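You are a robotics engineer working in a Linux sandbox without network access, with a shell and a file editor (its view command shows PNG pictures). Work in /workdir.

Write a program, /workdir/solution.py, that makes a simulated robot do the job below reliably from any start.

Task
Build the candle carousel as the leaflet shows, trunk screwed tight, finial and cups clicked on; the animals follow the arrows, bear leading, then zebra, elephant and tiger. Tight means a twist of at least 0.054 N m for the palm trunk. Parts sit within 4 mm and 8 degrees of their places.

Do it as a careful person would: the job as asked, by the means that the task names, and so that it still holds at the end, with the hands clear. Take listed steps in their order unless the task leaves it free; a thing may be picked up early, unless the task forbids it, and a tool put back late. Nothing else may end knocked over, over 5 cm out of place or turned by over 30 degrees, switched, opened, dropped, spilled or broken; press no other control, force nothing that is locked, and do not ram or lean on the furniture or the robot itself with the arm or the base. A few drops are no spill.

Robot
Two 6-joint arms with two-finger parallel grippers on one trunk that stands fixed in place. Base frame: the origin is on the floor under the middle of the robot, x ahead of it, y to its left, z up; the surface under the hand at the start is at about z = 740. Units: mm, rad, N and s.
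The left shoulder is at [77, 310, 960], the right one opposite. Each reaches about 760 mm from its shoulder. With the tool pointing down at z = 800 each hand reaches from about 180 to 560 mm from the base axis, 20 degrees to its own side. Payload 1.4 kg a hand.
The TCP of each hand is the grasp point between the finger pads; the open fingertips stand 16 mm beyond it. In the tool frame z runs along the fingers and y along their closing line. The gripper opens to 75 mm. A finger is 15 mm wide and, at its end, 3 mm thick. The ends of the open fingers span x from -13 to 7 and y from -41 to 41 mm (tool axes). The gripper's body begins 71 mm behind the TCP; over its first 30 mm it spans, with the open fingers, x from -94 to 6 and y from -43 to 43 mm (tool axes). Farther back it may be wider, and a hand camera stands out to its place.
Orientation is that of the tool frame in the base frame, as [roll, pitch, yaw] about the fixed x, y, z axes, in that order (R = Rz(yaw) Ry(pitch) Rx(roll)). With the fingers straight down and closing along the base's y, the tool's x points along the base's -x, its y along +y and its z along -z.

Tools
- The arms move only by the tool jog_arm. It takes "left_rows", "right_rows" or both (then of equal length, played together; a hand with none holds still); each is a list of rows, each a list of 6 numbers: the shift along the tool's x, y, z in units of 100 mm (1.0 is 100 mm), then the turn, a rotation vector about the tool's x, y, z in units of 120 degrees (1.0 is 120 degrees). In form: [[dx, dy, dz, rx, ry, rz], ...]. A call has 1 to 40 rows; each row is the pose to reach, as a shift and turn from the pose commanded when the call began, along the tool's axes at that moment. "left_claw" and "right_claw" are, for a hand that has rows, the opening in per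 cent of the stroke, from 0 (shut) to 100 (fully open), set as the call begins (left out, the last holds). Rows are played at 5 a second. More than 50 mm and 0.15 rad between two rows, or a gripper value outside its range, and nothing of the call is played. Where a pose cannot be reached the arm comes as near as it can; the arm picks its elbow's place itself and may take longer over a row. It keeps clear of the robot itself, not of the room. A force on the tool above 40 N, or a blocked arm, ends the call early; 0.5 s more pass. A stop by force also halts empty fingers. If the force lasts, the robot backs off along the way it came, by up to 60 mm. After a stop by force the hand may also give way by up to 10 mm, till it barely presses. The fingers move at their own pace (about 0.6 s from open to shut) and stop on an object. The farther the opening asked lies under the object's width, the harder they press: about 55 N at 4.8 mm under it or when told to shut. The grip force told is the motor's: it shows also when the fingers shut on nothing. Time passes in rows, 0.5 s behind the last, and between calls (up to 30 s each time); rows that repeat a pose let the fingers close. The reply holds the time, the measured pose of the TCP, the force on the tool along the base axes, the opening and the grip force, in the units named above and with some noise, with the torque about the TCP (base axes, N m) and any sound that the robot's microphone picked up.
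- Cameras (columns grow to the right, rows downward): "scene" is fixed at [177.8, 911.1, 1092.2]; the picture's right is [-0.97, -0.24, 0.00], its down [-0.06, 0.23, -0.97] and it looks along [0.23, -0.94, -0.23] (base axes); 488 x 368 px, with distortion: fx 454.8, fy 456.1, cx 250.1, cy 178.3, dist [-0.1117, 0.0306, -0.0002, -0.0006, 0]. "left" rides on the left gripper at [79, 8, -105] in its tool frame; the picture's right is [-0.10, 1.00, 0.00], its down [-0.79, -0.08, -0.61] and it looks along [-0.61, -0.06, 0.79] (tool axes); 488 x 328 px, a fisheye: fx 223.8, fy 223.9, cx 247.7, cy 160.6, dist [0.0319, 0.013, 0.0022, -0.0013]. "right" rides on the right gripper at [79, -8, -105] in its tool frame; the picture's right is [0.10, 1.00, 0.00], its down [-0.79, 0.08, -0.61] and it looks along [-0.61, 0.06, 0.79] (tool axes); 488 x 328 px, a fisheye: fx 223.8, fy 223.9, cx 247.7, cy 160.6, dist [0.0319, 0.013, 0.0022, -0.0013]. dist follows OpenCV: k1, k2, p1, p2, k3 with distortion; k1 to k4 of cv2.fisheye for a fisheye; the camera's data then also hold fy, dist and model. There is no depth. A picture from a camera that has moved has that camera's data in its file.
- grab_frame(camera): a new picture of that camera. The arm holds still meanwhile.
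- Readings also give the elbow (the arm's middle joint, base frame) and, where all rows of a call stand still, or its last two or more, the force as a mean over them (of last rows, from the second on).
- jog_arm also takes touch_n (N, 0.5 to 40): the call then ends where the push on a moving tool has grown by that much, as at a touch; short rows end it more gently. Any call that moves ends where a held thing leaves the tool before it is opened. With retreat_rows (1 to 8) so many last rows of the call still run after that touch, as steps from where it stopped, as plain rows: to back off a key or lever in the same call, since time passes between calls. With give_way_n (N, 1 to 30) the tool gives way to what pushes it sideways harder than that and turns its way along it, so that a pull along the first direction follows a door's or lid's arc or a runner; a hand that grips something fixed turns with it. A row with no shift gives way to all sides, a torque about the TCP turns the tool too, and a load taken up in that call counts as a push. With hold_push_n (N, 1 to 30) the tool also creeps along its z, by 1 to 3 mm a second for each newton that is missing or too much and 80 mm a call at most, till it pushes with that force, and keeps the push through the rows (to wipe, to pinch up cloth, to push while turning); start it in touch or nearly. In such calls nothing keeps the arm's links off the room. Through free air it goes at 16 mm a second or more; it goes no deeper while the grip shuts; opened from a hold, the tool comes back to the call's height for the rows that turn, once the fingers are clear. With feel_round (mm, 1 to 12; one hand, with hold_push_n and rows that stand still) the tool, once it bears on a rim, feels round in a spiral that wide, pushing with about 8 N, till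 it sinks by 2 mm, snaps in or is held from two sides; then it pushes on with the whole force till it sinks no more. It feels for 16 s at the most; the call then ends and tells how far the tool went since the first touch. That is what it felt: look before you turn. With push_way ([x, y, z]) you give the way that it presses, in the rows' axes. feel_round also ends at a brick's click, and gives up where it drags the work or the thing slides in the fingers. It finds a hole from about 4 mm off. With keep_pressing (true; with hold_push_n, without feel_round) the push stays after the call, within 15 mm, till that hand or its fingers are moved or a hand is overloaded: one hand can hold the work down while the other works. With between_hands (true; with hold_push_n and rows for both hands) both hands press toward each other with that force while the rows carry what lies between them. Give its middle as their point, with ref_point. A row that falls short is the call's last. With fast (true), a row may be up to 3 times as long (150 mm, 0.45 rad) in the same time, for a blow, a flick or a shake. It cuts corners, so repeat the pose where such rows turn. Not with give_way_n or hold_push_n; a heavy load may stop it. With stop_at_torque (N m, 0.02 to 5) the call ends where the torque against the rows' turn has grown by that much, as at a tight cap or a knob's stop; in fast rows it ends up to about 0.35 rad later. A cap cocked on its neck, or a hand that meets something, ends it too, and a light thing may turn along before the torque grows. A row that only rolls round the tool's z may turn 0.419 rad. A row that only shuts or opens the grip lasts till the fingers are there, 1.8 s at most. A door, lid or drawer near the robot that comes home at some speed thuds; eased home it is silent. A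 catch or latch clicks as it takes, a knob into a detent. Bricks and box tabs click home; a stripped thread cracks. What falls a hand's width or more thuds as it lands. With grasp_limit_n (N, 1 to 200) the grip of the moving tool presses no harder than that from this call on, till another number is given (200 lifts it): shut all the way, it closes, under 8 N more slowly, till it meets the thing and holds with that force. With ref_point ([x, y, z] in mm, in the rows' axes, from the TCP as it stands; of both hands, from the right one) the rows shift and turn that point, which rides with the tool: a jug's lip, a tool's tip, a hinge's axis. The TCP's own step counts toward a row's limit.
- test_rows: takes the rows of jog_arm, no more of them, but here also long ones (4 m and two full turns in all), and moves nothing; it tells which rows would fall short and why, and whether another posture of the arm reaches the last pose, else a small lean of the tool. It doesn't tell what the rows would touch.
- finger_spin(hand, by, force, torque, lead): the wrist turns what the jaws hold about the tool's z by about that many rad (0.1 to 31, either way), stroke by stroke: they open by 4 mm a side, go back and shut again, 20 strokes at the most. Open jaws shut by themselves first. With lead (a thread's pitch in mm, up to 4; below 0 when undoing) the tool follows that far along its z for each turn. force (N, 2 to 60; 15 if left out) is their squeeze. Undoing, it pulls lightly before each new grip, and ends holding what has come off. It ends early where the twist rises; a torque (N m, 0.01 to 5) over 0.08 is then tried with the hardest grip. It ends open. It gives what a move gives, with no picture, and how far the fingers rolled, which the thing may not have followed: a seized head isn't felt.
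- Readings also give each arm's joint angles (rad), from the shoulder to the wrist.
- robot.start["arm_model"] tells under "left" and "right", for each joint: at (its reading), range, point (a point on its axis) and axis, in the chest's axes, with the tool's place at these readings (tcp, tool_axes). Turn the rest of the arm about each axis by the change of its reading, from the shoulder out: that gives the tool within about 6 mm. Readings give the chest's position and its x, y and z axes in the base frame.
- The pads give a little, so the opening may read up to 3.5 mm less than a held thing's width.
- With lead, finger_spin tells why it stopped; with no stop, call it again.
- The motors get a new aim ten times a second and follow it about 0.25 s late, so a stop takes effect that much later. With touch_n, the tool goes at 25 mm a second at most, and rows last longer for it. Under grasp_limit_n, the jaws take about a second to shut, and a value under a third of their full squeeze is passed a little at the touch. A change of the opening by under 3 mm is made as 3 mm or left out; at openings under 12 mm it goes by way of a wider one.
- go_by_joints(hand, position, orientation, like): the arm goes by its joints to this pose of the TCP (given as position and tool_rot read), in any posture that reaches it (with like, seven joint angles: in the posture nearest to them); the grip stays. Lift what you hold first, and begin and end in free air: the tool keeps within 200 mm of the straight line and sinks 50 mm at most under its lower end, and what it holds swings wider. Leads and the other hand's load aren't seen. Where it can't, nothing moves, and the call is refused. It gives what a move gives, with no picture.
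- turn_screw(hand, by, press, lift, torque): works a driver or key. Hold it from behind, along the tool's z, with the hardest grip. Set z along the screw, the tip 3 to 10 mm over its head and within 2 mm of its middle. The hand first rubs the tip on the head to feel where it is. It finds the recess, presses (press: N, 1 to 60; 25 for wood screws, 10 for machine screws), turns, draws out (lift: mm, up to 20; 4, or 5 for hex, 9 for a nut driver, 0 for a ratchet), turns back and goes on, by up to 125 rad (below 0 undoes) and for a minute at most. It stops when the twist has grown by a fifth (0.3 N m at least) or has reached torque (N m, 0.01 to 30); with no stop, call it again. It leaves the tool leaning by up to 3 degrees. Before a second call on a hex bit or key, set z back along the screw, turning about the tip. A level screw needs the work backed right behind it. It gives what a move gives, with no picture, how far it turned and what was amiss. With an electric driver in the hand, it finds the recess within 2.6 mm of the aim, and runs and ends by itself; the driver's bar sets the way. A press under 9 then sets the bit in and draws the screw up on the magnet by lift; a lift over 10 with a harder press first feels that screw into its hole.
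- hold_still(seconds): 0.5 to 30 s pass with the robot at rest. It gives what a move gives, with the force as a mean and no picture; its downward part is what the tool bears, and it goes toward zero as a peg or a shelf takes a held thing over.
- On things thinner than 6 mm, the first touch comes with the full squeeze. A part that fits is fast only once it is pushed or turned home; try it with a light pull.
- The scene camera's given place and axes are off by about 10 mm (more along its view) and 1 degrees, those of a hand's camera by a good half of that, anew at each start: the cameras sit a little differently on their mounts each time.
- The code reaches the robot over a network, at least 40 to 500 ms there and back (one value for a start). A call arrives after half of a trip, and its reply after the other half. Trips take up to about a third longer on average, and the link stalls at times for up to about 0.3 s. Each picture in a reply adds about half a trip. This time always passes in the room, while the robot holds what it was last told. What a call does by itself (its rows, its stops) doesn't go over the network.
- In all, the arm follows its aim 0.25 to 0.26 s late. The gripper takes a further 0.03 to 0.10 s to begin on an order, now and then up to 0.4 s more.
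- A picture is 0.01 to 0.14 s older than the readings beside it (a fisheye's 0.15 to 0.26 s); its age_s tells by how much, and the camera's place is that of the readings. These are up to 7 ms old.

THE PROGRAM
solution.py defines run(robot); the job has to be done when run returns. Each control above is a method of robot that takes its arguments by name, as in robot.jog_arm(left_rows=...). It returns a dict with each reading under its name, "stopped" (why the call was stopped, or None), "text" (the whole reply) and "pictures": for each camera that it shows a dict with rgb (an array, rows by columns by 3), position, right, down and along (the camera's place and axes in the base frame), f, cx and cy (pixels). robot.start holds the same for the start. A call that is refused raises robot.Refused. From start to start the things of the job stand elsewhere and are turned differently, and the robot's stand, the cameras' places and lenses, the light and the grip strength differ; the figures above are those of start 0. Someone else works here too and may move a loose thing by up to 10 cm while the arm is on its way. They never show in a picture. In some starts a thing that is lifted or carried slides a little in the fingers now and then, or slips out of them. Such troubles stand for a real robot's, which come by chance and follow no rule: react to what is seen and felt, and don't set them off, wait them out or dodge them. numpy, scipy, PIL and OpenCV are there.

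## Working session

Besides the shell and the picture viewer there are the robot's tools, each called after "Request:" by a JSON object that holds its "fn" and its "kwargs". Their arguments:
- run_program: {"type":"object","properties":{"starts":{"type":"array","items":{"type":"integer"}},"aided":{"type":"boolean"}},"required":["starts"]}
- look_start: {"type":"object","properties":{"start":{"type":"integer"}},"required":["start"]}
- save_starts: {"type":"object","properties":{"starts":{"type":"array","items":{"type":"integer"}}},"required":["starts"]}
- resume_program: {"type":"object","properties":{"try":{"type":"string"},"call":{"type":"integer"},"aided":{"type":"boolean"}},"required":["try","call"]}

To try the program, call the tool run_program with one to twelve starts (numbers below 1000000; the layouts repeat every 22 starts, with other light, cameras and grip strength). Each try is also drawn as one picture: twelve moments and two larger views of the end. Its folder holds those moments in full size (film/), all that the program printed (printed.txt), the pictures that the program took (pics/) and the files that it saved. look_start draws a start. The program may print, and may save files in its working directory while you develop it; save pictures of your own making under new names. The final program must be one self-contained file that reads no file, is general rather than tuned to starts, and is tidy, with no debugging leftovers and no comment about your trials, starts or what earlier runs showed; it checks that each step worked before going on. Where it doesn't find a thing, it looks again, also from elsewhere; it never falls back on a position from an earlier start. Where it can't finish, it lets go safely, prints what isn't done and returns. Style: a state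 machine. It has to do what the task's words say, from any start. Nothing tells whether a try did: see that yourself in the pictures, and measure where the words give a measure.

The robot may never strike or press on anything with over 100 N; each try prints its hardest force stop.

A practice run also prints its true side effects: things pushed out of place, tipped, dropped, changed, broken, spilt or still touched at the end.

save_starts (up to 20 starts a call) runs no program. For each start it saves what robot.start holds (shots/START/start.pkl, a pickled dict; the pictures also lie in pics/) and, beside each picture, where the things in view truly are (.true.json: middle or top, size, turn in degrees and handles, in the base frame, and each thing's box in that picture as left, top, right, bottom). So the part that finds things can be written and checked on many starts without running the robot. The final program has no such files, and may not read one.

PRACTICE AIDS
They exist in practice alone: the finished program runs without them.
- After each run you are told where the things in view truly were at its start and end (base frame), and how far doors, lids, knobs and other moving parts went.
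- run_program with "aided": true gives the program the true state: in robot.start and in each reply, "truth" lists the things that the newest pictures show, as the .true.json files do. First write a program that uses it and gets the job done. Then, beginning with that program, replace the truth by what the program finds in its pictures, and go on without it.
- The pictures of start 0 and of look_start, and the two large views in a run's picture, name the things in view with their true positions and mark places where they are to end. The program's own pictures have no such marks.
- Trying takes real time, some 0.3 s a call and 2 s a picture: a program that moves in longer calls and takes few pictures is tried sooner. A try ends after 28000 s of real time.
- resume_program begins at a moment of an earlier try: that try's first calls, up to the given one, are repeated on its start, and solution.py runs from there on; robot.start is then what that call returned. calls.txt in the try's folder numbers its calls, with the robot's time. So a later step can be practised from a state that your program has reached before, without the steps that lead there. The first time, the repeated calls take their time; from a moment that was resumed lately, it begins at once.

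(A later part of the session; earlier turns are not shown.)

```bash
cd /workdir; cat src/d_parts.py src/x_debug.py
```

```text
# ------------------------------------------------------------------ shapes

class Solid:
    """An anticlockwise outline in x and z, spun round z or drawn out to both sides along y."""

    CELL, BORDER = 0.25, 24.0

    def __init__(self, outline, half_width=None, at=(0, 0, 0), plain=False):
        self.outline, self.half_width, self.at = np.array(outline, float), half_width, np.array(at, float)
        whole = self.outline
        if half_width is None and whole[:, 0].min() == 0:
            whole = np.where(whole[:, :1] == 0, whole - [3, 0], whole)
        self.low, self.high = whole.min(0) - self.BORDER, whole.max(0) + self.BORDER
        inside = np.zeros(np.ceil((self.high - self.low) / self.CELL).astype(int)[::-1] + 1, np.uint8)
        cv2.fillPoly(inside, [np.round((whole - self.low) / self.CELL * 16).astype(np.int32)], 1, shift=4)
        outer, inner = (cv2.distanceTransform(m, cv2.DIST_L2, cv2.DIST_MASK_PRECISE) for m in (1 - inside, inside))
        self.field = (outer - inner + inside) * self.CELL
        self.edges = np.zeros((0, 4, 3)) if plain else self.spun_edges() if half_width is None else self.drawn_edges()
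        self.edges[:, 0] += self.at
        reach = np.abs(self.outline[:, 0]).max()
        across = reach if half_width is None else half_width
        self.box = self.at + [[-reach, -across, self.outline[:, 1].min()], [reach, across, self.outline[:, 1].max()]]

    def skin(self, spacing):
        """Points spread over its surface."""
        points = []
        for start, run, _, _ in self.sides():
            for point in np.linspace(start, start + run, int(np.ceil(norm(run) / spacing)), endpoint=False):
                if self.half_width is None:
                    count = 4 * int(np.ceil(point[0] * np.pi / 2 / spacing)) or 1
                    points += list(rot_z(np.arange(count) * 2 * np.pi / count) @ point)
                else:
                    points += [point + [0, y, 0] for y in (-self.half_width, self.half_width)]
        return self.at + points

    def sides(self):
        """For each side of the outline: its start and run, its normal and that of the side before."""
        start = np.insert(self.outline, 1, 0, axis=1)
        run = np.roll(start, -1, 0) - start
        normal = unit(np.cross(run, [0, 1, 0])) * -1
        return zip(start, run, normal, np.roll(normal, 1, 0))

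    def spun_edges(self):
        """Bits of edge as rows of: middle, run, and the normals of the two faces that meet there."""
        count = int(np.clip(self.outline[:, 0].max() * 5, 24, 160))
        step = 2 * np.pi / count
        bits = []
        for start, run, normal, before in self.sides():
            if start[0] > 0:
                bits.append([start, [0, start[0] * step, 0], normal, before])
            if run[2] != 0 and start[0] + run[0] / 2 > 0:
                bits += [[p, r, rot_z(step / 2) @ normal, rot_z(-step / 2) @ normal] for p, r in cut(start, run)]
        return np.vstack([np.array(bits) @ rot_z(step * k).T for k in range(count)])

    def drawn_edges(self):
        out = np.array([0.0, 1.0, 0.0])
        bits = []
        for start, run, normal, before in self.sides():
            bits += [[p, r, normal, before] for p, r in cut(start - self.half_width * out, 2 * self.half_width * out)]
            for way in (out, -out):
                bits += [[p, r, normal, way] for p, r in cut(start + self.half_width * way, run)]
        return np.array(bits)

    def distance(self, points):
        p = points - self.at
        flat = np.stack([np.hypot(p[:, 0], p[:, 1]) if self.half_width is None else p[:, 0], p[:, 2]], 1)
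        near = np.clip(flat, self.low, self.high)
        column, row = ((near - self.low) / self.CELL + 0.5).astype(int).T
        distance = self.field[row, column] + norm(flat - near)
        if self.half_width is None:
            return distance
        beside = np.abs(p[:, 1]) - self.half_width
        return np.where(np.minimum(distance, beside) > 0, np.hypot(distance, beside), np.maximum(distance, beside))


def cut(start, run):
    """A straight line in bits, each as its middle and its run."""
    count = int(np.clip(np.ceil(norm(run) / 1.3), 1, 50))
    return [(start + run * (k + 0.5) / count, run / count) for k in range(count)]


def drawing(corners, z):
    """The edges of a closed figure on a level face."""
    start = np.insert(np.array(corners, float), 2, z, axis=1)
    return np.array([[p, r, UP, UP] for a, b in zip(start, np.roll(start, -1, 0)) for p, r in cut(a, b - a)])


def rod(radius, top, bottom=0.0, **rest):
    return Solid([(0, bottom), (radius, bottom), (radius, top), (0, top)], **rest)


def tube(radius, bore, top):
    return Solid([(bore, 0), (radius, 0), (radius, top), (bore, top)])


def pin(radius, top, bottom, bevel, **rest):
    return Solid([(0, bottom), (radius, bottom), (radius, top - bevel), (radius - bevel, top), (0, top)], **rest)


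def block(length, width, height, **rest):
    return Solid([(-length / 2, 0), (length / 2, 0), (length / 2, height), (-length / 2, height)], width / 2, **rest)


class Shape:
    """Solids and drawn figures that make up a part; its origin is the middle of its underside."""

    def __init__(self, *solids, figures=()):
        self.solids = solids
        self.edges = np.vstack([s.edges for s in solids] + list(figures))
        bend = (self.edges[:, 2] * self.edges[:, 3]).sum(1)
        self.sharp = (bend < 0.8) | (np.arange(len(bend)) >= sum(len(s.edges) for s in solids))
        self.box = np.array([np.min([s.box[0] for s in solids], 0), np.max([s.box[1] for s in solids], 0)])
        self.height = self.box[1, 2]
        self.skins = [s.skin(6 + norm(np.ptp(self.box, axis=0)) / 25) for s in solids]
        self.skin = np.vstack(self.skins)

    def distance(self, points):
        return np.min([s.distance(points) for s in self.solids], 0)


def animal(outline):
    return Shape(block(30, 16, 8), Solid(outline, 6.0))


QUARTERS = np.arange(4) * np.pi / 2
BASE_TOP, STUD_RADIUS, STUD_TOP = 18.0, 78.0, 27.0
DISC_TOP, POCKET_FLOOR, POCKET_RADIUS, HUB_TOP = 11.0, 4.0, 36.0, 33.5
WOOD_TOP = 68.0
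RACK_TOP, RACK_FLOOR = 18.0, 8.0
POCKET = np.array([[-8.3, -15.3], [8.3, -15.3], [8.3, 15.3], [-8.3, 15.3]]) + [POCKET_RADIUS, 0]

RACK_HOLES = np.array([[x, -25.0] for x in (-102.5, -52.5, -2.5, 47.5)])
CIRCLE = np.array([heading(a)[:2] for a in np.arange(20) * np.pi / 10])

SHAPES = {
    "rack": Shape(block(249, 92, RACK_TOP), figures=[drawing(9.3 * CIRCLE + hole, RACK_TOP) for hole in RACK_HOLES]),
    "base": Shape(Solid([(0, 0), (98, 0), (98, 13), (93, BASE_TOP), (0, BASE_TOP)]), pin(3, 60, BASE_TOP, 1),
                  *(pin(3, STUD_TOP, BASE_TOP, 0.8, at=STUD_RADIUS * heading(a + np.pi / 4)) for a in QUARTERS)),
    "collar": Shape(tube(10, 3.25, 16)),
    "turntable": Shape(rod(54, DISC_TOP), pin(10, HUB_TOP, DISC_TOP, 0.6), pin(3, 43, HUB_TOP, 0.8),
                       figures=[drawing(POCKET @ rot_z(a)[:2, :2].T, DISC_TOP) for a in QUARTERS]),
    "bear": animal([(-14.3, 8), (-5.5, 8), (-5, 15), (3, 15.5), (3.5, 8), (12, 8), (11.5, 20), (22, 23), (22.2, 25),
                    (20.5, 28.5), (16.5, 30), (15, 35), (12, 35.3), (10, 32.5), (4, 35.5), (-8, 34.8), (-15.3, 30.5),
                    (-16.5, 18.5)]),
    "zebra": animal([(-14, 8), (-8.8, 8), (-8, 21.2), (5.8, 21.2), (6.6, 8), (11.2, 8), (11.5, 24.2), (14.4, 34),
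                     (19.6, 30.5), (22, 33.2), (12.2, 45.5), (4.7, 33), (-11, 33), (-13.8, 31), (-16.2, 26),
                     (-17.2, 19.3), (-14.3, 21.2)]),
    "elephant": animal([(-15, 8), (-7.2, 8), (-6.5, 17.3), (2.2, 17.2), (2.5, 8), (9.6, 8), (10, 23.2), (15.6, 24.2),
                        (17.4, 11.7), (21, 11.7), (22.2, 22.7), (20.5, 33.5), (15.2, 39.8), (8.4, 40.4), (3.5, 37.5),
                        (-8.2, 37.8), (-15, 33.5), (-17.4, 24.7)]),
    "tiger": animal([(-13.5, 8), (-7.9, 8), (-6.9, 17.2), (6.7, 17.2), (7.7, 8), (13.3, 8), (13.4, 21.5), (19, 22.5),
                     (22, 25.5), (21.3, 29.5), (18, 32), (16.5, 34.5), (11, 29.5), (-12.5, 28.7), (-16, 27.8),
                     (-18.4, 35.6), (-20.7, 34.6), (-18.4, 25.3), (-14.5, 22.8)]),
    "trunk": Shape(rod(8.6, WOOD_TOP), pin(3, 130, WOOD_TOP, 1)),
    "crown": Shape(tube(8, 3.3, 22), rod(36, 9, plain=True)),
    "fan": Shape(tube(11, 3.3, 28), rod(66, 13, plain=True)),
    "finial": Shape(Solid([(3.2, 0), (9, 0), (9, 3), (6, 4.5), (6, 7), (8, 10), (9.7, 12.7), (10.2, 15.5), (9.7, 18.3),
                           (8, 21.2), (5.5, 23.4), (2.8, 25.2), (0, 27.5), (0, 10), (3.2, 10)])),
    "cup": Shape(Solid([(3.2, 0), (8.2, 0), (8.2, 11), (14, 12.5), (14, 13.7), (8.7, 12.8), (8.7, 30), (6.9, 30), (6.9, 14), (0, 14),
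                        (0, 10), (3.2, 10)])),
    "candle": Shape(Solid([(0, 0), (6.5, 0), (6.5, 53), (1.5, 62), (0, 62)])),
}
FAN_ON_ROD = Shape(*SHAPES["fan"].solids, pin(3, 38, 28, 1))


class Thing:
    """A shape at a place."""

    def __init__(self, name, position, axes=np.eye(3), shape=None):
        self.name, self.position, self.axes = name, np.array(position, float), axes
        self.shape = shape or SHAPES[name]
        self.seat, self.fast = None, False

    def point(self, local):
        return self.position + np.asarray(local, float) @ self.axes.T

    def middle(self):
        return self.point(self.shape.box.mean(0))

    def yaw(self):
        return bearing(self.axes[:, 0])

    def moved(self, position=None, axes=None):
        return Thing(self.name, self.position if position is None else position,
                     self.axes if axes is None else axes, self.shape)

    def take(self, other):
        """Adopts another's pose."""
        self.position, self.axes = other.position, other.axes

    def bounds(self):
        skin = self.axes @ self.shape.skin.T
        return self.position + skin.min(1) - 1, self.position + skin.max(1) + 1

    def distance(self, points, limit):
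        """How far each of some points lies outside it, up to the limit."""
        limit, near = np.broadcast_to(limit, len(points)), np.arange(len(points))
        low, high = self.bounds()
        for k in (2, 1, 0):
            near = near[np.abs(points[near, k] - (low[k] + high[k]) / 2) < (high[k] - low[k]) / 2 + limit[near]]
        distance = limit.astype(float)
        if len(near):
            distance[near] = np.minimum(self.shape.distance((points[near] - self.position) @ self.axes), limit[near])
        return distance


# ---- debugging harness
import pickle,time,os,json,traceback,sys
np.set_printoptions(precision=1,suppress=True,linewidth=220)
class X: calls=0; truth={}; all=None; log=None; shots=[]; B=None; t=0; state=''
def trace(*w):
    if X.log: print('  %d'%X.calls,*[('%.2f'%x if isinstance(x,float) else x) for x in w],file=X.log,flush=True)
_print=print
def print(*w,**k):
    _print(*w,**k)
    if not k and X.log: _print('!! %d'%X.calls,*w,file=X.log,flush=True)
def yp(R): return '%d/%d'%(np.degrees(bearing(np.cross(R[:,1],UP))),np.degrees(np.arctan2(-R[2,0],-R[2,2])))
class Spy:
    def __init__(s,robot): s.r=robot; s.start=robot.start; s.Refused=robot.Refused
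    def __getattr__(s,name):
        def f(**kw):
            r=getattr(s.r,name)(**kw); X.calls+=1; X.t=r.get('t',X.t)
            if r.get('truth'): X.all=r['truth']
            if r.get('stopped') or r.get('heard') or 'out of reach' in r.get('text',''): trace('CALL',name,r.get('stopped'),r.get('heard'),[l for l in r['text'].split('\n') if 'reach' in l])
            return r
        return f
_look=Arm.look
def look(a):
    sh=_look(a); sh.call=X.calls; sh.truth=X.all; sh.state=X.state; sh.held=a.load() if a.held else None; sh.pic=len(X.shots)
    X.shots.append(dict(side=sh.side,joints=sh.joints,width=sh.width,tag=X.state,call=X.calls,truth=X.all,slack=sh.slack,held=flat(sh.held) if sh.held else None,things=[(t.name,t.position,t.axes) for t in X.B.room.things])); np.save('s%03d.npy'%X.calls,sh.rgb); return sh
Arm.look=look
def flat(t,things=()):
    d={k:v for k,v in vars(t).items() if k not in('shape','seat')}
    if t.seat: d['seat']={**vars(t.seat),'host':things.index(t.seat.host)}
    return d
def unflat(ds):
    T=[Thing(d['name'],d['position']) for d in ds]
    for t,d in zip(T,ds):
        vars(t).update(d)
        if d.get('seat'):
            t.seat=Seat.__new__(Seat); vars(t.seat).update(d['seat']); t.seat.host=T[d['seat']['host']]
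            if t.name=='fan': t.shape=FAN_ON_ROD
    return T
def dump(B):
    room=B.room
    pickle.dump(dict(calls=X.calls,things=[flat(t,room.things) for t in room.things],clutter=(room.clutter.heights,room.clutter.front),side=B.hand.arm.side,last_seen=B.last_seen,
        arms=[{k:(vars(v) if k=='calibration' else v) for k,v in vars(a).items() if k not in('link','held')} for a in room.arms]),open('m%d.pkl'%X.calls,'wb'))
def restore(room,d):
    room.things=unflat(d['things']); C=room.clutter=Clutter.__new__(Clutter); C.heights,C.front=d['clutter']
    zs=np.arange(C.CORNER[2],C.END[2],C.CELL); C.field=np.float32(ndimage.distance_transform_edt(zs-TABLE>C.heights[...,None])-0.5)*C.CELL
    for a,v in zip(room.arms,d['arms']): v=dict(v); vars(a.calibration).update(v.pop('calibration')); vars(a).update(v)
def run(robot):
    X.log=open('log.txt','w'); B=X.B=Builder(Spy(robot)); opt=json.load(open('/workdir/opt.json')); t0=time.process_time()
    def spy(name):
        f=getattr(B,name)
        def g():
            X.state=name
            if name=='choose':
                dump(B)
                if opt.get('until') and sum(bool(p.seat) and (p.fast or p.name not in PROUD) for p in B.room.things)>=opt['until']: return None
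            else: _print('%d t%.0f cpu%.0f'%(X.calls,X.t,time.process_time()-t0),name.upper(),B.part.name if B.part else '',file=X.log,flush=True)
            return f()
        g.__name__=name; setattr(B,name,g)
    for n in 'survey choose plan pick set_down insert verify click screw tow search find_carousel recover inspect finish'.split(): spy(n)
    if robot.start['t']>5:
        d=pickle.load(open('/workdir/runs/%s.pkl'%opt['resume'],'rb')); restore(B.room,d); X.calls=d['calls']; B.hand=B.hands[d['side']]; B.last_seen=d['last_seen']; B.survey=B.choose
    try: B.run()
    except Exception: _print(traceback.format_exc(),file=X.log); raise
    finally:
        pickle.dump((X.shots,{a.side:vars(a.calibration) for a in B.room.arms}),open('shots2.pkl','wb')); trace('END t%.0f cpu%.0f'%(X.t,time.process_time()-t0))
```

```bash
cd /workdir; cat src/e_fit.py src/e_paint.py src/e_see.py
```

```text
# -------------------------------------------- fitting shapes to the pictures

SIGHT_STEPS = np.cumsum(np.r_[1.0, np.geomspace(0.9, 11, 24)])
TONES = np.array([[0.35, 0.45, 0.2], [1.3, -1.3, 0], [0.0, 1.0, -1.0]], np.float32)   # lightness and two hues
SAMPLE = 0.5                                                                          # pixels
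SPREAD = np.random.default_rng(0).normal(size=(1200, 6))


def sample(image, pixels):
    pixels = pixels.astype(np.float32)
    flat = cv2.remap(image, pixels[..., 0].reshape(len(pixels), -1), pixels[..., 1].reshape(len(pixels), -1),
                     cv2.INTER_LINEAR, borderMode=cv2.BORDER_REPLICATE)
    return flat.reshape(pixels.shape[:-1] + image.shape[2:])


def in_view(shot, points):
    """Which points lie inside the picture and are not behind the hand."""
    pixels = np.round(shot.pixels(points)).astype(int)
    inside = ((pixels > 2) & (pixels < shot.lens.size - 3)).all(-1)
    pixels = np.clip(pixels, 0, shot.lens.size - 1)
    in_hand = (points - shot.tcp) @ shot.tool
    before_fingers = (norm(in_hand) < 70) & ((np.abs(in_hand[..., 1]) < shot.width / 2 + 1.5) | (in_hand[..., 0] > FINGER_FRONT))
    return inside & (~shot.covered[pixels[..., 1], pixels[..., 0]] | before_fingers)


def unhidden(shot, points, things):
    """Which points none of the things hides."""
    seen = np.ones(len(points), bool)
    if len(points):
        sight = (points[:, None] + unit(shot.place - points)[:, None] * SIGHT_STEPS[:, None]).reshape(-1, 3)
        low, high = sight.min(0), sight.max(0)
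        for thing in things:
            middle = thing.middle()
            if norm(middle - np.clip(middle, low, high)) < norm(np.ptp(thing.shape.box, axis=0)) / 2:
                seen &= thing.distance(sight, 0.1).reshape(len(points), -1).min(1) > -0.2
    return seen


def visible_edges(shot, thing, others):
    """The middles and runs of the bits of a thing's edges that a picture shows."""
    edges = thing.shape.edges
    to_camera = (shot.place - thing.position) @ thing.axes - edges[:, 0]
    facing = np.einsum("nki,ni->nk", edges[:, 2:], to_camera) > 0
    edges = edges[(facing[:, 0] != facing[:, 1]) | (facing[:, 0] & thing.shape.sharp)]
    points = thing.point(edges[:, 0])
    keep = in_view(shot, points)
    stride = keep.sum() // 260 + 1
    edges, points = edges[keep][::stride] @ thing.axes.T, points[keep][::stride]
    keep = unhidden(shot, points + 0.3 * unit(edges[:, 2] + edges[:, 3]), [thing] + others)
    return points[keep], stride * edges[keep, 1]


class Trace:
    """How sharply a picture changes on short lines across the edges that a thing would show there."""

    def __init__(self, shot, points, runs, pivot, reach):
        sight = points.mean(0) - shot.place
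        self.wobble = (0.2 + 0.002 * norm(sight)) ** 2 * np.eye(3) + 0.012 ** 2 * np.outer(sight, sight)
        pixels = shot.pixels(points)
        run = shot.pixels(points + runs / 2) - shot.pixels(points - runs / 2)
        along = unit(run)
        self.across = along[:, ::-1] * [1, -1]
        self.weights = np.minimum(norm(run), 3.0) / 3
        shifts = np.stack([((shot.pixels(points + 0.1 * e) - pixels) * self.across).sum(1) for e in np.eye(3)], 1) * 10
        self.slopes = np.hstack([shifts, np.cross(points - pivot, shifts)])
        self.offsets = np.arange(-reach, reach + SAMPLE / 2, SAMPLE)
        lines = pixels[:, None] + self.across[:, None] * self.offsets[:, None]
        colour = sum(sample(shot.rgb, lines + k * along[:, None]).astype(np.float32) for k in (-1, 0, 1)) / 3
        change = norm(ndimage.gaussian_filter1d(np.log(colour + 25) @ TONES.T, 1.3, axis=1, order=1)) / SAMPLE
        self.strength = change / (change + 0.07)
        self.strength[sample(shot.covered.view(np.uint8), lines) > shot.covered.view(np.uint8)[
            tuple(np.round(pixels[:, ::-1]).astype(int).T)][:, None]] = 0.2
        middle = self.strength[:, 1:-1]
        rise, fall = middle - self.strength[:, :-2], middle - self.strength[:, 2:]
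        clarity = ((rise > 0) & (fall >= 0)) * np.clip(middle - 0.15, 0, 0.45) / 0.45
        peaks = np.arange(len(middle))[:, None], np.argsort(-clarity, axis=1)[:, :int(reach / 3) + 2]
        self.clarity, rise, fall = clarity[peaks], rise[peaks], fall[peaks]
        self.places = self.offsets[peaks[1] + 1] + SAMPLE / 2 * np.clip((rise - fall) / np.maximum(rise + fall, 1e-6), -1, 1)

    def scores(self, steps, blur):
        """How well the edges would lie after each of some small moves."""
        table = ndimage.gaussian_filter1d(self.strength, blur / SAMPLE, axis=1)
        table -= ndimage.gaussian_filter1d(self.strength, (2 * blur + 1.5) / SAMPLE, axis=1)
        rows = np.arange(len(table))[::2]
        index = (steps @ self.slopes[rows].T / SAMPLE).astype(np.float32) + np.float32(len(self.offsets) / 2)
        return table.take(index.clip(0, len(self.offsets) - 1).astype(np.int32) + rows * len(self.offsets)) @ self.weights[rows]

    def nearest(self, step, width):
        """For each line the offset of the edge nearest to where a move puts it, and how clear that edge is."""
        merit = self.clarity * np.exp(-0.5 * ((self.places - (self.slopes @ step)[:, None]) / width) ** 2)
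        best = np.arange(len(merit)), merit.argmax(1)
        return self.places[best], merit[best]

    def equations(self, step, width):
        """Normal equations for the move, from the edges nearest to where a move puts them."""
        offsets, merit = self.nearest(step, width)
        weighted = self.slopes.T * merit * self.weights / 0.6 ** 2
        return weighted @ self.slopes, weighted @ offsets


def refine(traces, step, stiffness, total):
    """Pulls a move onto the edges, each picture being allowed to sit a little off; gives merit, move and stiffness."""
    own = np.zeros((len(traces), 6))
    for width in (1.5, 1.0, 0.8):
        normals, targets = map(np.array, zip(*(t.equations(step + o, width) for t, o in zip(traces, own))))
        give = np.linalg.inv(normals[:, :3, :3] + np.linalg.inv([t.wobble for t in traces]))
        ease = normals[:, :, :3] @ give
        normal = (normals - ease @ normals[:, :3]).sum(0) + stiffness
        step = np.linalg.solve(normal, (targets - np.matvec(ease, targets[:, :3])).sum(0) - stiffness @ total)
        own[:, :3] = np.matvec(give, targets[:, :3] - normals[:, :3] @ step)
    return sum(t.nearest(step + o, 0.8)[1] @ t.weights for t, o in zip(traces, own)), step, normal


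def doubt(shift, turn_z=0.0, rise=None, tilt=0.0):
    """A covariance of a pose: shifts in mm, turns in rad."""
    return np.diag([shift, shift, shift if rise is None else rise, tilt, tilt, turn_z]) ** 2 + 1e-10 * np.eye(6)


def fit(thing, shots, prior, others=(), pivot=None):
    """The pose near a thing's own that suits the pictures best.

    The result carries its covariance and its match: the share of its edges that the pictures bear out.
    """
    pivot = thing.middle() if pivot is None else pivot
    root, stiffness = np.linalg.cholesky(prior), np.linalg.inv(prior)
    total, posed = np.zeros(6), thing.moved()
    posed.match, posed.evidence, posed.covariance = 0.0, 0.0, prior
    for search in (1.0, 0.25, 0.0):
        centre = pivot + total[:3]
        traces = []
        for shot in shots:
            points, runs = visible_edges(shot, posed, list(others))
            if len(points) >= 8:
                scale = shot.lens.focal[0] / norm(points - shot.place).min()
                swing = np.sqrt(prior.diagonal()[:3].max() + prior.diagonal()[3:].max() * norm(points - centre).max() ** 2)
                traces.append(Trace(shot, points, runs, centre, np.ceil(4 + min(2.5 * search * swing * scale, 26))))
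        if not traces:
            return posed
        starts = [np.zeros(6)]
        if search:
            steps = search * SPREAD[:int(search * len(SPREAD))] @ root.T
            lines = np.vstack([t.slopes for t in traces])
            apart = lines.T @ lines / len(lines)
            scores = sum(t.scores(steps, np.clip(search * np.sqrt(np.trace(apart @ prior)) / 5, 0.4, 1.5)) for t in traces)
            for _ in range(5 if search == 1 else 2):
                starts.append(steps[np.argmax(scores)])
                scores[((steps - starts[-1]) @ apart * (steps - starts[-1])).sum(1) < 1.5] = -np.inf
        merit, step, normal = max((refine(traces, start, stiffness, total) for start in starts),
                                  key=lambda r: r[0] * (1 - 0.01 * (total + r[1]) @ stiffness @ (total + r[1])))
        total += step
        posed = thing.moved(pivot + total[:3] + turn(total[3:]) @ (thing.position - pivot), turn(total[3:]) @ thing.axes)
        posed.evidence = sum(t.weights.sum() for t in traces)
        posed.match, posed.covariance = merit / posed.evidence, np.linalg.inv(normal)
    return posed


def best_fit(guesses, shots, others=(), pivot=None):
    """Fits poses, each with its doubt; a later one has to suit clearly better to be taken."""
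    best = None
    for pose, prior in guesses:
        seen = fit(pose, shots, prior, others, pivot)
        if best is None or seen.match > best.match + 0.05:
            best = seen
    return best

# ------------------------------------------------------------------ colours

HUES = np.array([[1 / 3, 1 / 3, 1 / 3], [0.98, -1.26, 0.23], [0, 1, -1]], np.float32)   # lightness, redness, yellowness

# Ranges of these three, counted from the table's own.
PAINTS = {"table": ((-1.2, 0.5), (-0.06, 0.07), (-0.09, 0.09)),
          "white": ((0.0, 1.5), (-0.07, 0.04), (-0.1, -0.02)),
          "grey": ((-1.2, 0.45), (-0.09, 0.02), (-0.25, -0.09)),
          "pine": ((-0.5, 0.6), (0.03, 0.12), (0.12, 0.3)),
          "brass": ((-1.7, 1.0), (-0.15, 0.17), (0.33, 1.8)),
          "brown": ((-1.7, 0.0), (0.14, 0.35), (-0.02, 0.44)),
          "orange": ((-1.4, 0.5), (0.33, 0.53), (0.36, 1.5)),
          "red": ((-1.5, 0.3), (0.5, 1.5), (-0.1, 0.5)),
          "green": ((-1.7, 0.2), (-1.2, -0.3), (0.15, 1.0))}
PAINT_NUMBER = {paint: k + 1 for k, paint in enumerate(PAINTS)}


def hues(rgb):
    return np.log(rgb.astype(np.float32) + 8) @ HUES.T


def table_hue(shots):
    """The colour of the table in one camera's pictures: the commonest that is nearly grey."""
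    points = np.stack(np.meshgrid(np.arange(300, 640, 8.0), np.arange(-440, 220, 8.0), TABLE), -1).reshape(-1, 3)
    seen = np.vstack([hues(sample(s.rgb, s.pixels(points)))[in_view(s, points) & (unit(s.place - points)[:, 2] > 0.45)]
                      for s in shots])
    hue = np.array([0, -0.2, 0.11])
    for width in (0.2, 0.12, 0.07, 0.05):
        hue = np.median(seen[norm((seen - hue)[:, 1:]) < width], 0)
    return hue


def paint_numbers(shot):
    """For each pixel the number of its paint, or 0."""
    if shot.paints is None:
        colours = hues(cv2.GaussianBlur(shot.rgb.astype(np.float32), (0, 0), 0.8)) - shot.calibration.table_hue.astype(np.float32)
        shot.paints = np.zeros(shot.rgb.shape[:2], np.uint8)
        for paint, ranges in PAINTS.items():
            shot.paints[cv2.inRange(colours, *np.transpose(ranges)) > 0] = PAINT_NUMBER[paint]
        shot.paints[shot.paints == PAINT_NUMBER["table"]] = 0
        smooth = ndimage.gaussian_gradient_magnitude(colours[..., 0], 1.0) < 0.022
        patches, count = ndimage.label(ndimage.binary_opening(smooth & (cv2.inRange(colours, *np.transpose(PAINTS["table"])) > 0),
                                                              iterations=2))
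        plain = np.bincount(patches.ravel(), norm(colours[..., 1:]).ravel() < 0.035)
        is_table = (plain > 400) & (plain > 0.25 * np.bincount(patches.ravel())) & (np.arange(count + 1) > 0)
        grown = ndimage.binary_dilation(is_table[patches], iterations=4, mask=norm(colours[..., 1:]) < 0.04)
        shot.paints[grown] = PAINT_NUMBER["table"]
    return shot.paints


def votes(shots, points, numbers=paint_numbers):
    """For each paint the share of the pictures that show it at some points; near and steep views count more."""
    flat = points.reshape(-1, 3).astype(np.float32)
    tally = np.zeros((len(PAINTS) + 1, len(flat)), np.float32)
    for shot in shots:
        sight = flat - shot.place.astype(np.float32)
        weights = (200 * sight[:, 2] / norm(sight) ** 2) ** 2
        rows = np.flatnonzero((weights > 0.03) & (sight[:, 2] < -30))
        pixels = np.round(shot.lens.pixels(sight[rows] @ shot.axes.astype(np.float32))).astype(int)
        inside = ((pixels >= 0) & (pixels < shot.lens.size)).all(1)
        rows, (u, v) = rows[inside], pixels[inside].T
        tally[numbers(shot)[v, u], rows] += weights[rows] * ~shot.covered[v, u]
    return dict(zip(PAINTS, (tally[1:] / (tally.sum(0) + 0.05)).reshape(-1, *points.shape[:-1])))

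# ------------------------------------------------------------ finding things

ANIMALS = ("bear", "zebra", "elephant", "tiger")
PAINTS_OF = {"base": ["brown"], "rack": ["pine"], "turntable": ["pine", "brass"], "fan": ["pine", "red"], "crown": ["green"],
             "trunk": ["brown"], "candle": ["red"], "collar": ["brass"], "finial": ["brass"], "cup": ["brass"],
             "bear": ["brown"], "zebra": ["white"], "elephant": ["grey"], "tiger": ["orange"]}
FALLEN = {"collar": [90], "cup": [67, 108, 180], "finial": [85], "candle": [90], "trunk": [90],
          **{name: [-87, 87] for name in ANIMALS}}   # the tilts, in degrees, at which a part can rest beside upright
TOPS = {"rack": [RACK_TOP, RACK_FLOOR], "base": [BASE_TOP], "turntable": [DISC_TOP]}
FOURFOLD = ("base", "turntable")


def resting(name, spot, axes, floor=TABLE):
    """A part lying or standing on a floor with its middle over a spot."""
    thing = Thing(name, [0, 0, 0], axes)
    return thing.moved(np.r_[spot[:2] - thing.middle()[:2], floor - thing.bounds()[0][2] - 1])


def is_round(name, axes):
    """Whether a part that rests so looks the same from all sides."""
    return name not in ANIMALS + FOURFOLD + ("rack",) and abs(axes[2, 2]) > 0.98


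def nearest_shots(shots, point, count):
    seeing = [shot for shot in shots if in_view(shot, point[None])[0]]
    return sorted(seeing, key=lambda shot: norm(shot.place - point))[:count]


def floors_at(spot, things):
    """The heights on which something could rest at a spot."""
    floors, bare = [], True
    for thing in things:
        if thing.name in TOPS:
            gap = thing.distance(np.array([[*spot[:2], thing.position[2] + 6]]), 10)[0]
            floors += [thing.position[2] + top for top in TOPS[thing.name] if gap < 5]
            bare &= gap > -5
    return floors + [TABLE] * bool(bare)


@cache
def template(name, tilt):
    """Points on top of a resting part, and points in a band around it."""
    thing = resting(name, np.zeros(2), rot_x(np.radians(tilt)), 0.0)
    low, high = thing.bounds()
    cell = np.sqrt(np.prod((high - low)[:2])) / 10
    pad = 3 * cell + 4
    grid = np.stack(np.meshgrid(*(np.arange(a - pad, b + pad, cell) for a, b in zip(low[:2], high)),
                                np.arange(1, high[2], 1.5), indexing="ij"), -1)
    inside = thing.distance(grid.reshape(-1, 3), 5).reshape(grid.shape[:3]) < 0.8
    tops = np.concatenate([grid[:, :, 0, :2], (inside * grid[..., 2]).max(2, keepdims=True) - 2], -1)
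    off = ndimage.distance_transform_edt(~inside.any(2)) * cell
    band = tops[(off > 3) & (off < 4 + 2 * cell)]
    band[:, 2] = np.median(tops[off == 0, 2])
    return tops[off == 0], band


def silhouette(shot, things):
    mask = np.zeros(shot.rgb.shape[:2], np.uint8)
    for thing in things:
        for skin in thing.shape.skins:
            cv2.fillConvexPoly(mask, np.int32(16 * cv2.convexHull(np.float32(shot.pixels(thing.point(skin))))), 1, shift=4)
    return mask


def overlap(thing, shots):
    """How well a thing's outline and the patch of its paint cover each other in some pictures, from 0 to 1."""
    shares = []
    for shot in shots:
        outline = silhouette(shot, [thing])
        around = cv2.distanceTransform(1 - outline, cv2.DIST_L2, 3) < 0.4 * np.sqrt(outline.sum())
        painted = sum(paint_numbers(shot) == PAINT_NUMBER[paint] for paint in PAINTS_OF[thing.name]).astype(np.uint8)
        painted = cv2.erode(cv2.dilate(painted, disc(3)), disc(2))[around & ~shot.covered] > 0
        inside = outline[around & ~shot.covered] > 0
        shares.append((painted & inside).sum() / max((painted | inside).sum(), 1))
    return np.median(shares) if shares else 0.0


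class Chart:
    """Which paints the pictures agree on, over a patch of the table and at several heights."""

    CELL = np.array([3.0, 3.0, 8.0])

    def __init__(self, shots, low, high):
        self.shots = shots
        self.corner = np.r_[low, TABLE + 5]
        self.grid = np.stack(np.meshgrid(*map(np.arange, self.corner, np.r_[high, TABLE + 62], self.CELL), indexing="ij"), -1)
        self.votes = votes(shots, self.grid)

    def covers(self, point):
        return (point[:2] > self.corner[:2] + 15).all() and (point[:2] < self.grid[-1, -1, 0, :2] - 15).all()

    def field(self, name, known):
        """The votes for a part's paints, but for those that known things account for."""
        field = sum(self.votes[paint] for paint in PAINTS_OF[name])
        for thing in known:
            if set(PAINTS_OF[thing.name]) & set(PAINTS_OF[name]):
                outline = cv2.convexHull(((thing.point(thing.shape.skin) - self.corner) / self.CELL)[:, 1::-1].round().astype(np.int32))
                field[ndimage.binary_dilation(cv2.fillConvexPoly(np.zeros(field.shape[:2], np.uint8), outline, 1))] = 0
        return field

    def peaks(self, field, size, count):
        """The middles of the strongest patches of some size."""
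        blur = [size / 4 / self.CELL[0]] * 2 + [0]
        height = (ndimage.gaussian_filter(field, blur) - ndimage.gaussian_filter(field, np.multiply(blur, 2.2))).max(2)
        top = (height == ndimage.maximum_filter(height, int(size / self.CELL[0]) | 1)) & (height > 0.04)
        return self.grid[top][np.argsort(-height[top])[:count], 0]

    def poses(self, name, field, spot, known):
        """The ways a part could rest near a spot, each with how well the paints bear it out."""
        rng, found = np.random.default_rng(0), []
        for tilt in [0] + FALLEN.get(name, []):
            on, band = template(name, tilt)
            points, size = np.vstack([on, band]), np.ptp(on[:, :2])
            weights = np.r_[np.full(len(on), 1 / len(on)), np.full(len(band), -1 / len(band))]
            yaws = [0.0] if is_round(name, rot_x(np.radians(tilt))) or name in FOURFOLD else QUARTERS
            for floor in floors_at(spot, known):
                for yaw in yaws:
                    best = np.r_[spot[:2], yaw]
                    for spread in (1.0, 0.4, 0.15):
                        tries = best + spread * rng.uniform(-1, 1, (100, 3)) * [size / 4, size / 4, 0.7 * (len(yaws) > 1)]
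                        places = points @ rot_z(tries[:, 2]).mT + np.insert(tries[:, None, :2], 2, floor, axis=2)
                        cells = np.clip(np.round((places - self.corner) / self.CELL).astype(int), 0, np.array(field.shape) - 1)
                        scores = field[tuple(np.moveaxis(cells, -1, 0))] @ weights
                        best = tries[scores.argmax()]
                    pose = resting(name, best, rot_z(best[2]) @ rot_x(np.radians(tilt)), floor)
                    found.append((scores.max() * (1 if (tilt == 0) != (name == "finial") else 0.7), pose))
        return sorted(found, key=lambda pair: -pair[0])

    def find(self, names, known, rise=0.5):
        """The parts of these names that can be made out beside the known things."""
        sightings = []
        for name in dict.fromkeys(names):
            field = self.field(name, known)
            alike = sum(PAINTS_OF[other] == PAINTS_OF[name] for other in names)
            size = np.sqrt(np.prod(np.ptp(template(name, 0)[0][:, :2], axis=0)))
            spots = [self.poses(name, field, spot, known)[:4] for spot in self.peaks(field, size, alike + 10)]
            for poses in sorted(spots, key=lambda poses: -poses[0][0])[:alike + 3]:
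                if name in FOURFOLD:
                    poses = [(poses[0][0], poses[0][1].moved(axes=rot_z(yaw))) for yaw in np.arange(8) * np.pi / 16]
                for score, pose in poses:
                    if score > max(0.7 * poses[0][0], 0.4 * max(other[0][0] for other in spots), 0.1):
                        prior = doubt(2.5, 0.0 if is_round(name, pose.axes) else 0.07 if name in TOPS else 0.2, rise)
                        shots = nearest_shots(self.shots, pose.middle(), 6)
                        seen = fit(pose, shots, prior, known)
                        seen.floor = pose.bounds()[0][2] + 1
                        seen.score = overlap(seen, shots)
                        seen.merit = seen.match + seen.score - 0.1 * (pose.axes[2, 2] < 0.98 and name != "finial")
                        sightings.append(seen)
        self.sightings = sightings  # DBG
        return assign(names, [seen for seen in sightings if seen.match > 0.4])


def assign(names, sightings):
    """The best choice of one sighting for each name, no two of them at one place."""
    places = []
    for seen in sorted(sightings, key=lambda seen: -seen.merit):
        place = next((p for p in places if norm((p[0].middle() - seen.middle())[:2]) < 17), None)
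        if place is None:
            places.append(place := [])
        place.append(seen)
    table = [[next((seen for seen in place if seen.name == name), None) for place in places] for name in names]
    gains = np.array([[max(seen.merit - 0.9, 0) if seen else 0 for seen in row] for row in table])
    return [table[i][j] for i, j in zip(*optimize.linear_sum_assignment(gains, maximize=True)) if gains[i, j] > 0]


def refit_all(things, shots, rise):
    for thing in things:
        prior = doubt(2, 0.0 if is_round(thing.name, thing.axes) else 0.05, rise)
        thing.take(fit(thing, nearest_shots(shots, thing.middle(), 8), prior, [t for t in things if t is not thing]))


def level_by(things, shots, calibrations):
    """Levels the arms' frames by where things were found to rest, and sets those on their floors."""
    floors = np.array([thing.floor for thing in things])
    feet = np.array([[*thing.middle()[:2], thing.bounds()[0][2] + 1] for thing in things])
    level(shots, calibrations, feet - np.outer(floors - TABLE, UP))
    for thing in things:
        thing.position = thing.position + (thing.floor - thing.bounds()[0][2] - 1) * UP
    refit_all(things, shots, 0.3)


class Clutter:
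    """Whatever the pictures show on and beside the table that is no part of the job."""

    CELL, LOW_THINGS = 6.0, 130.0
    CORNER, END = np.array([60.0, -690.0, TABLE + 2]), np.array([900.0, 660.0, TABLE + 480])

    def __init__(self, shots, things):
        def numbers(shot):
            return np.where(cv2.dilate(silhouette(shot, things), disc(4)), PAINT_NUMBER["table"], paint_numbers(shot))

        xs, ys, zs = map(np.arange, self.CORNER, self.END, [self.CELL] * 3)
        levels = np.arange(0, 170, 12.0)
        seen = votes(shots, np.stack(np.meshgrid(xs, ys, zs[0] + levels, indexing="ij"), -1), numbers)
        through = seen.pop("table")
        bare = through[..., 0] > 0.3
        front = np.argmax(bare[:, np.abs(ys) < 400].mean(1) > 0.7)
        wall = np.argmax(bare[front + 5:front + 65].mean(0) > 0.5)
        self.front = xs[front]
        taken = ndimage.binary_opening(~bare, np.ones((3, 3)), border_value=1)
        taken[:front + 3] = taken[:, :wall + 2] = False
        blobs, count = ndimage.label(taken)
        taken &= (ndimage.mean(sum(seen.values())[..., 0], blobs, range(count + 1)) > 0.15)[blobs]
        blocked = np.cumprod(through < 0.4, 2).sum(2) * taken
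        tall = ndimage.binary_opening(blocked == len(levels), np.ones((5, 5)), border_value=1) & taken
        tall &= (xs > self.front + 390)[:, None]
        tall = ndimage.binary_propagation(tall & (xs > self.front + 520)[:, None], mask=tall)
        self.heights = ndimage.grey_dilation(np.minimum(12.0 * blocked, self.LOW_THINGS), 3)
        self.heights[ndimage.binary_dilation(tall, iterations=2, mask=taken)] = self.heights[:, :wall] = np.inf
        self.field = np.float32(ndimage.distance_transform_edt(zs - TABLE > self.heights[..., None]) - 0.5) * self.CELL

    def distance(self, points, limit):
        cells = ((points - self.CORNER) / self.CELL).clip(0, np.array(self.field.shape) - 1).T
        distance = self.field[tuple(np.int32(cells + 0.5))].astype(float)
        near = distance < limit + self.CELL
        distance[near] = ndimage.map_coordinates(self.field, cells[:, near], order=1)
        return np.minimum(distance, limit)
```

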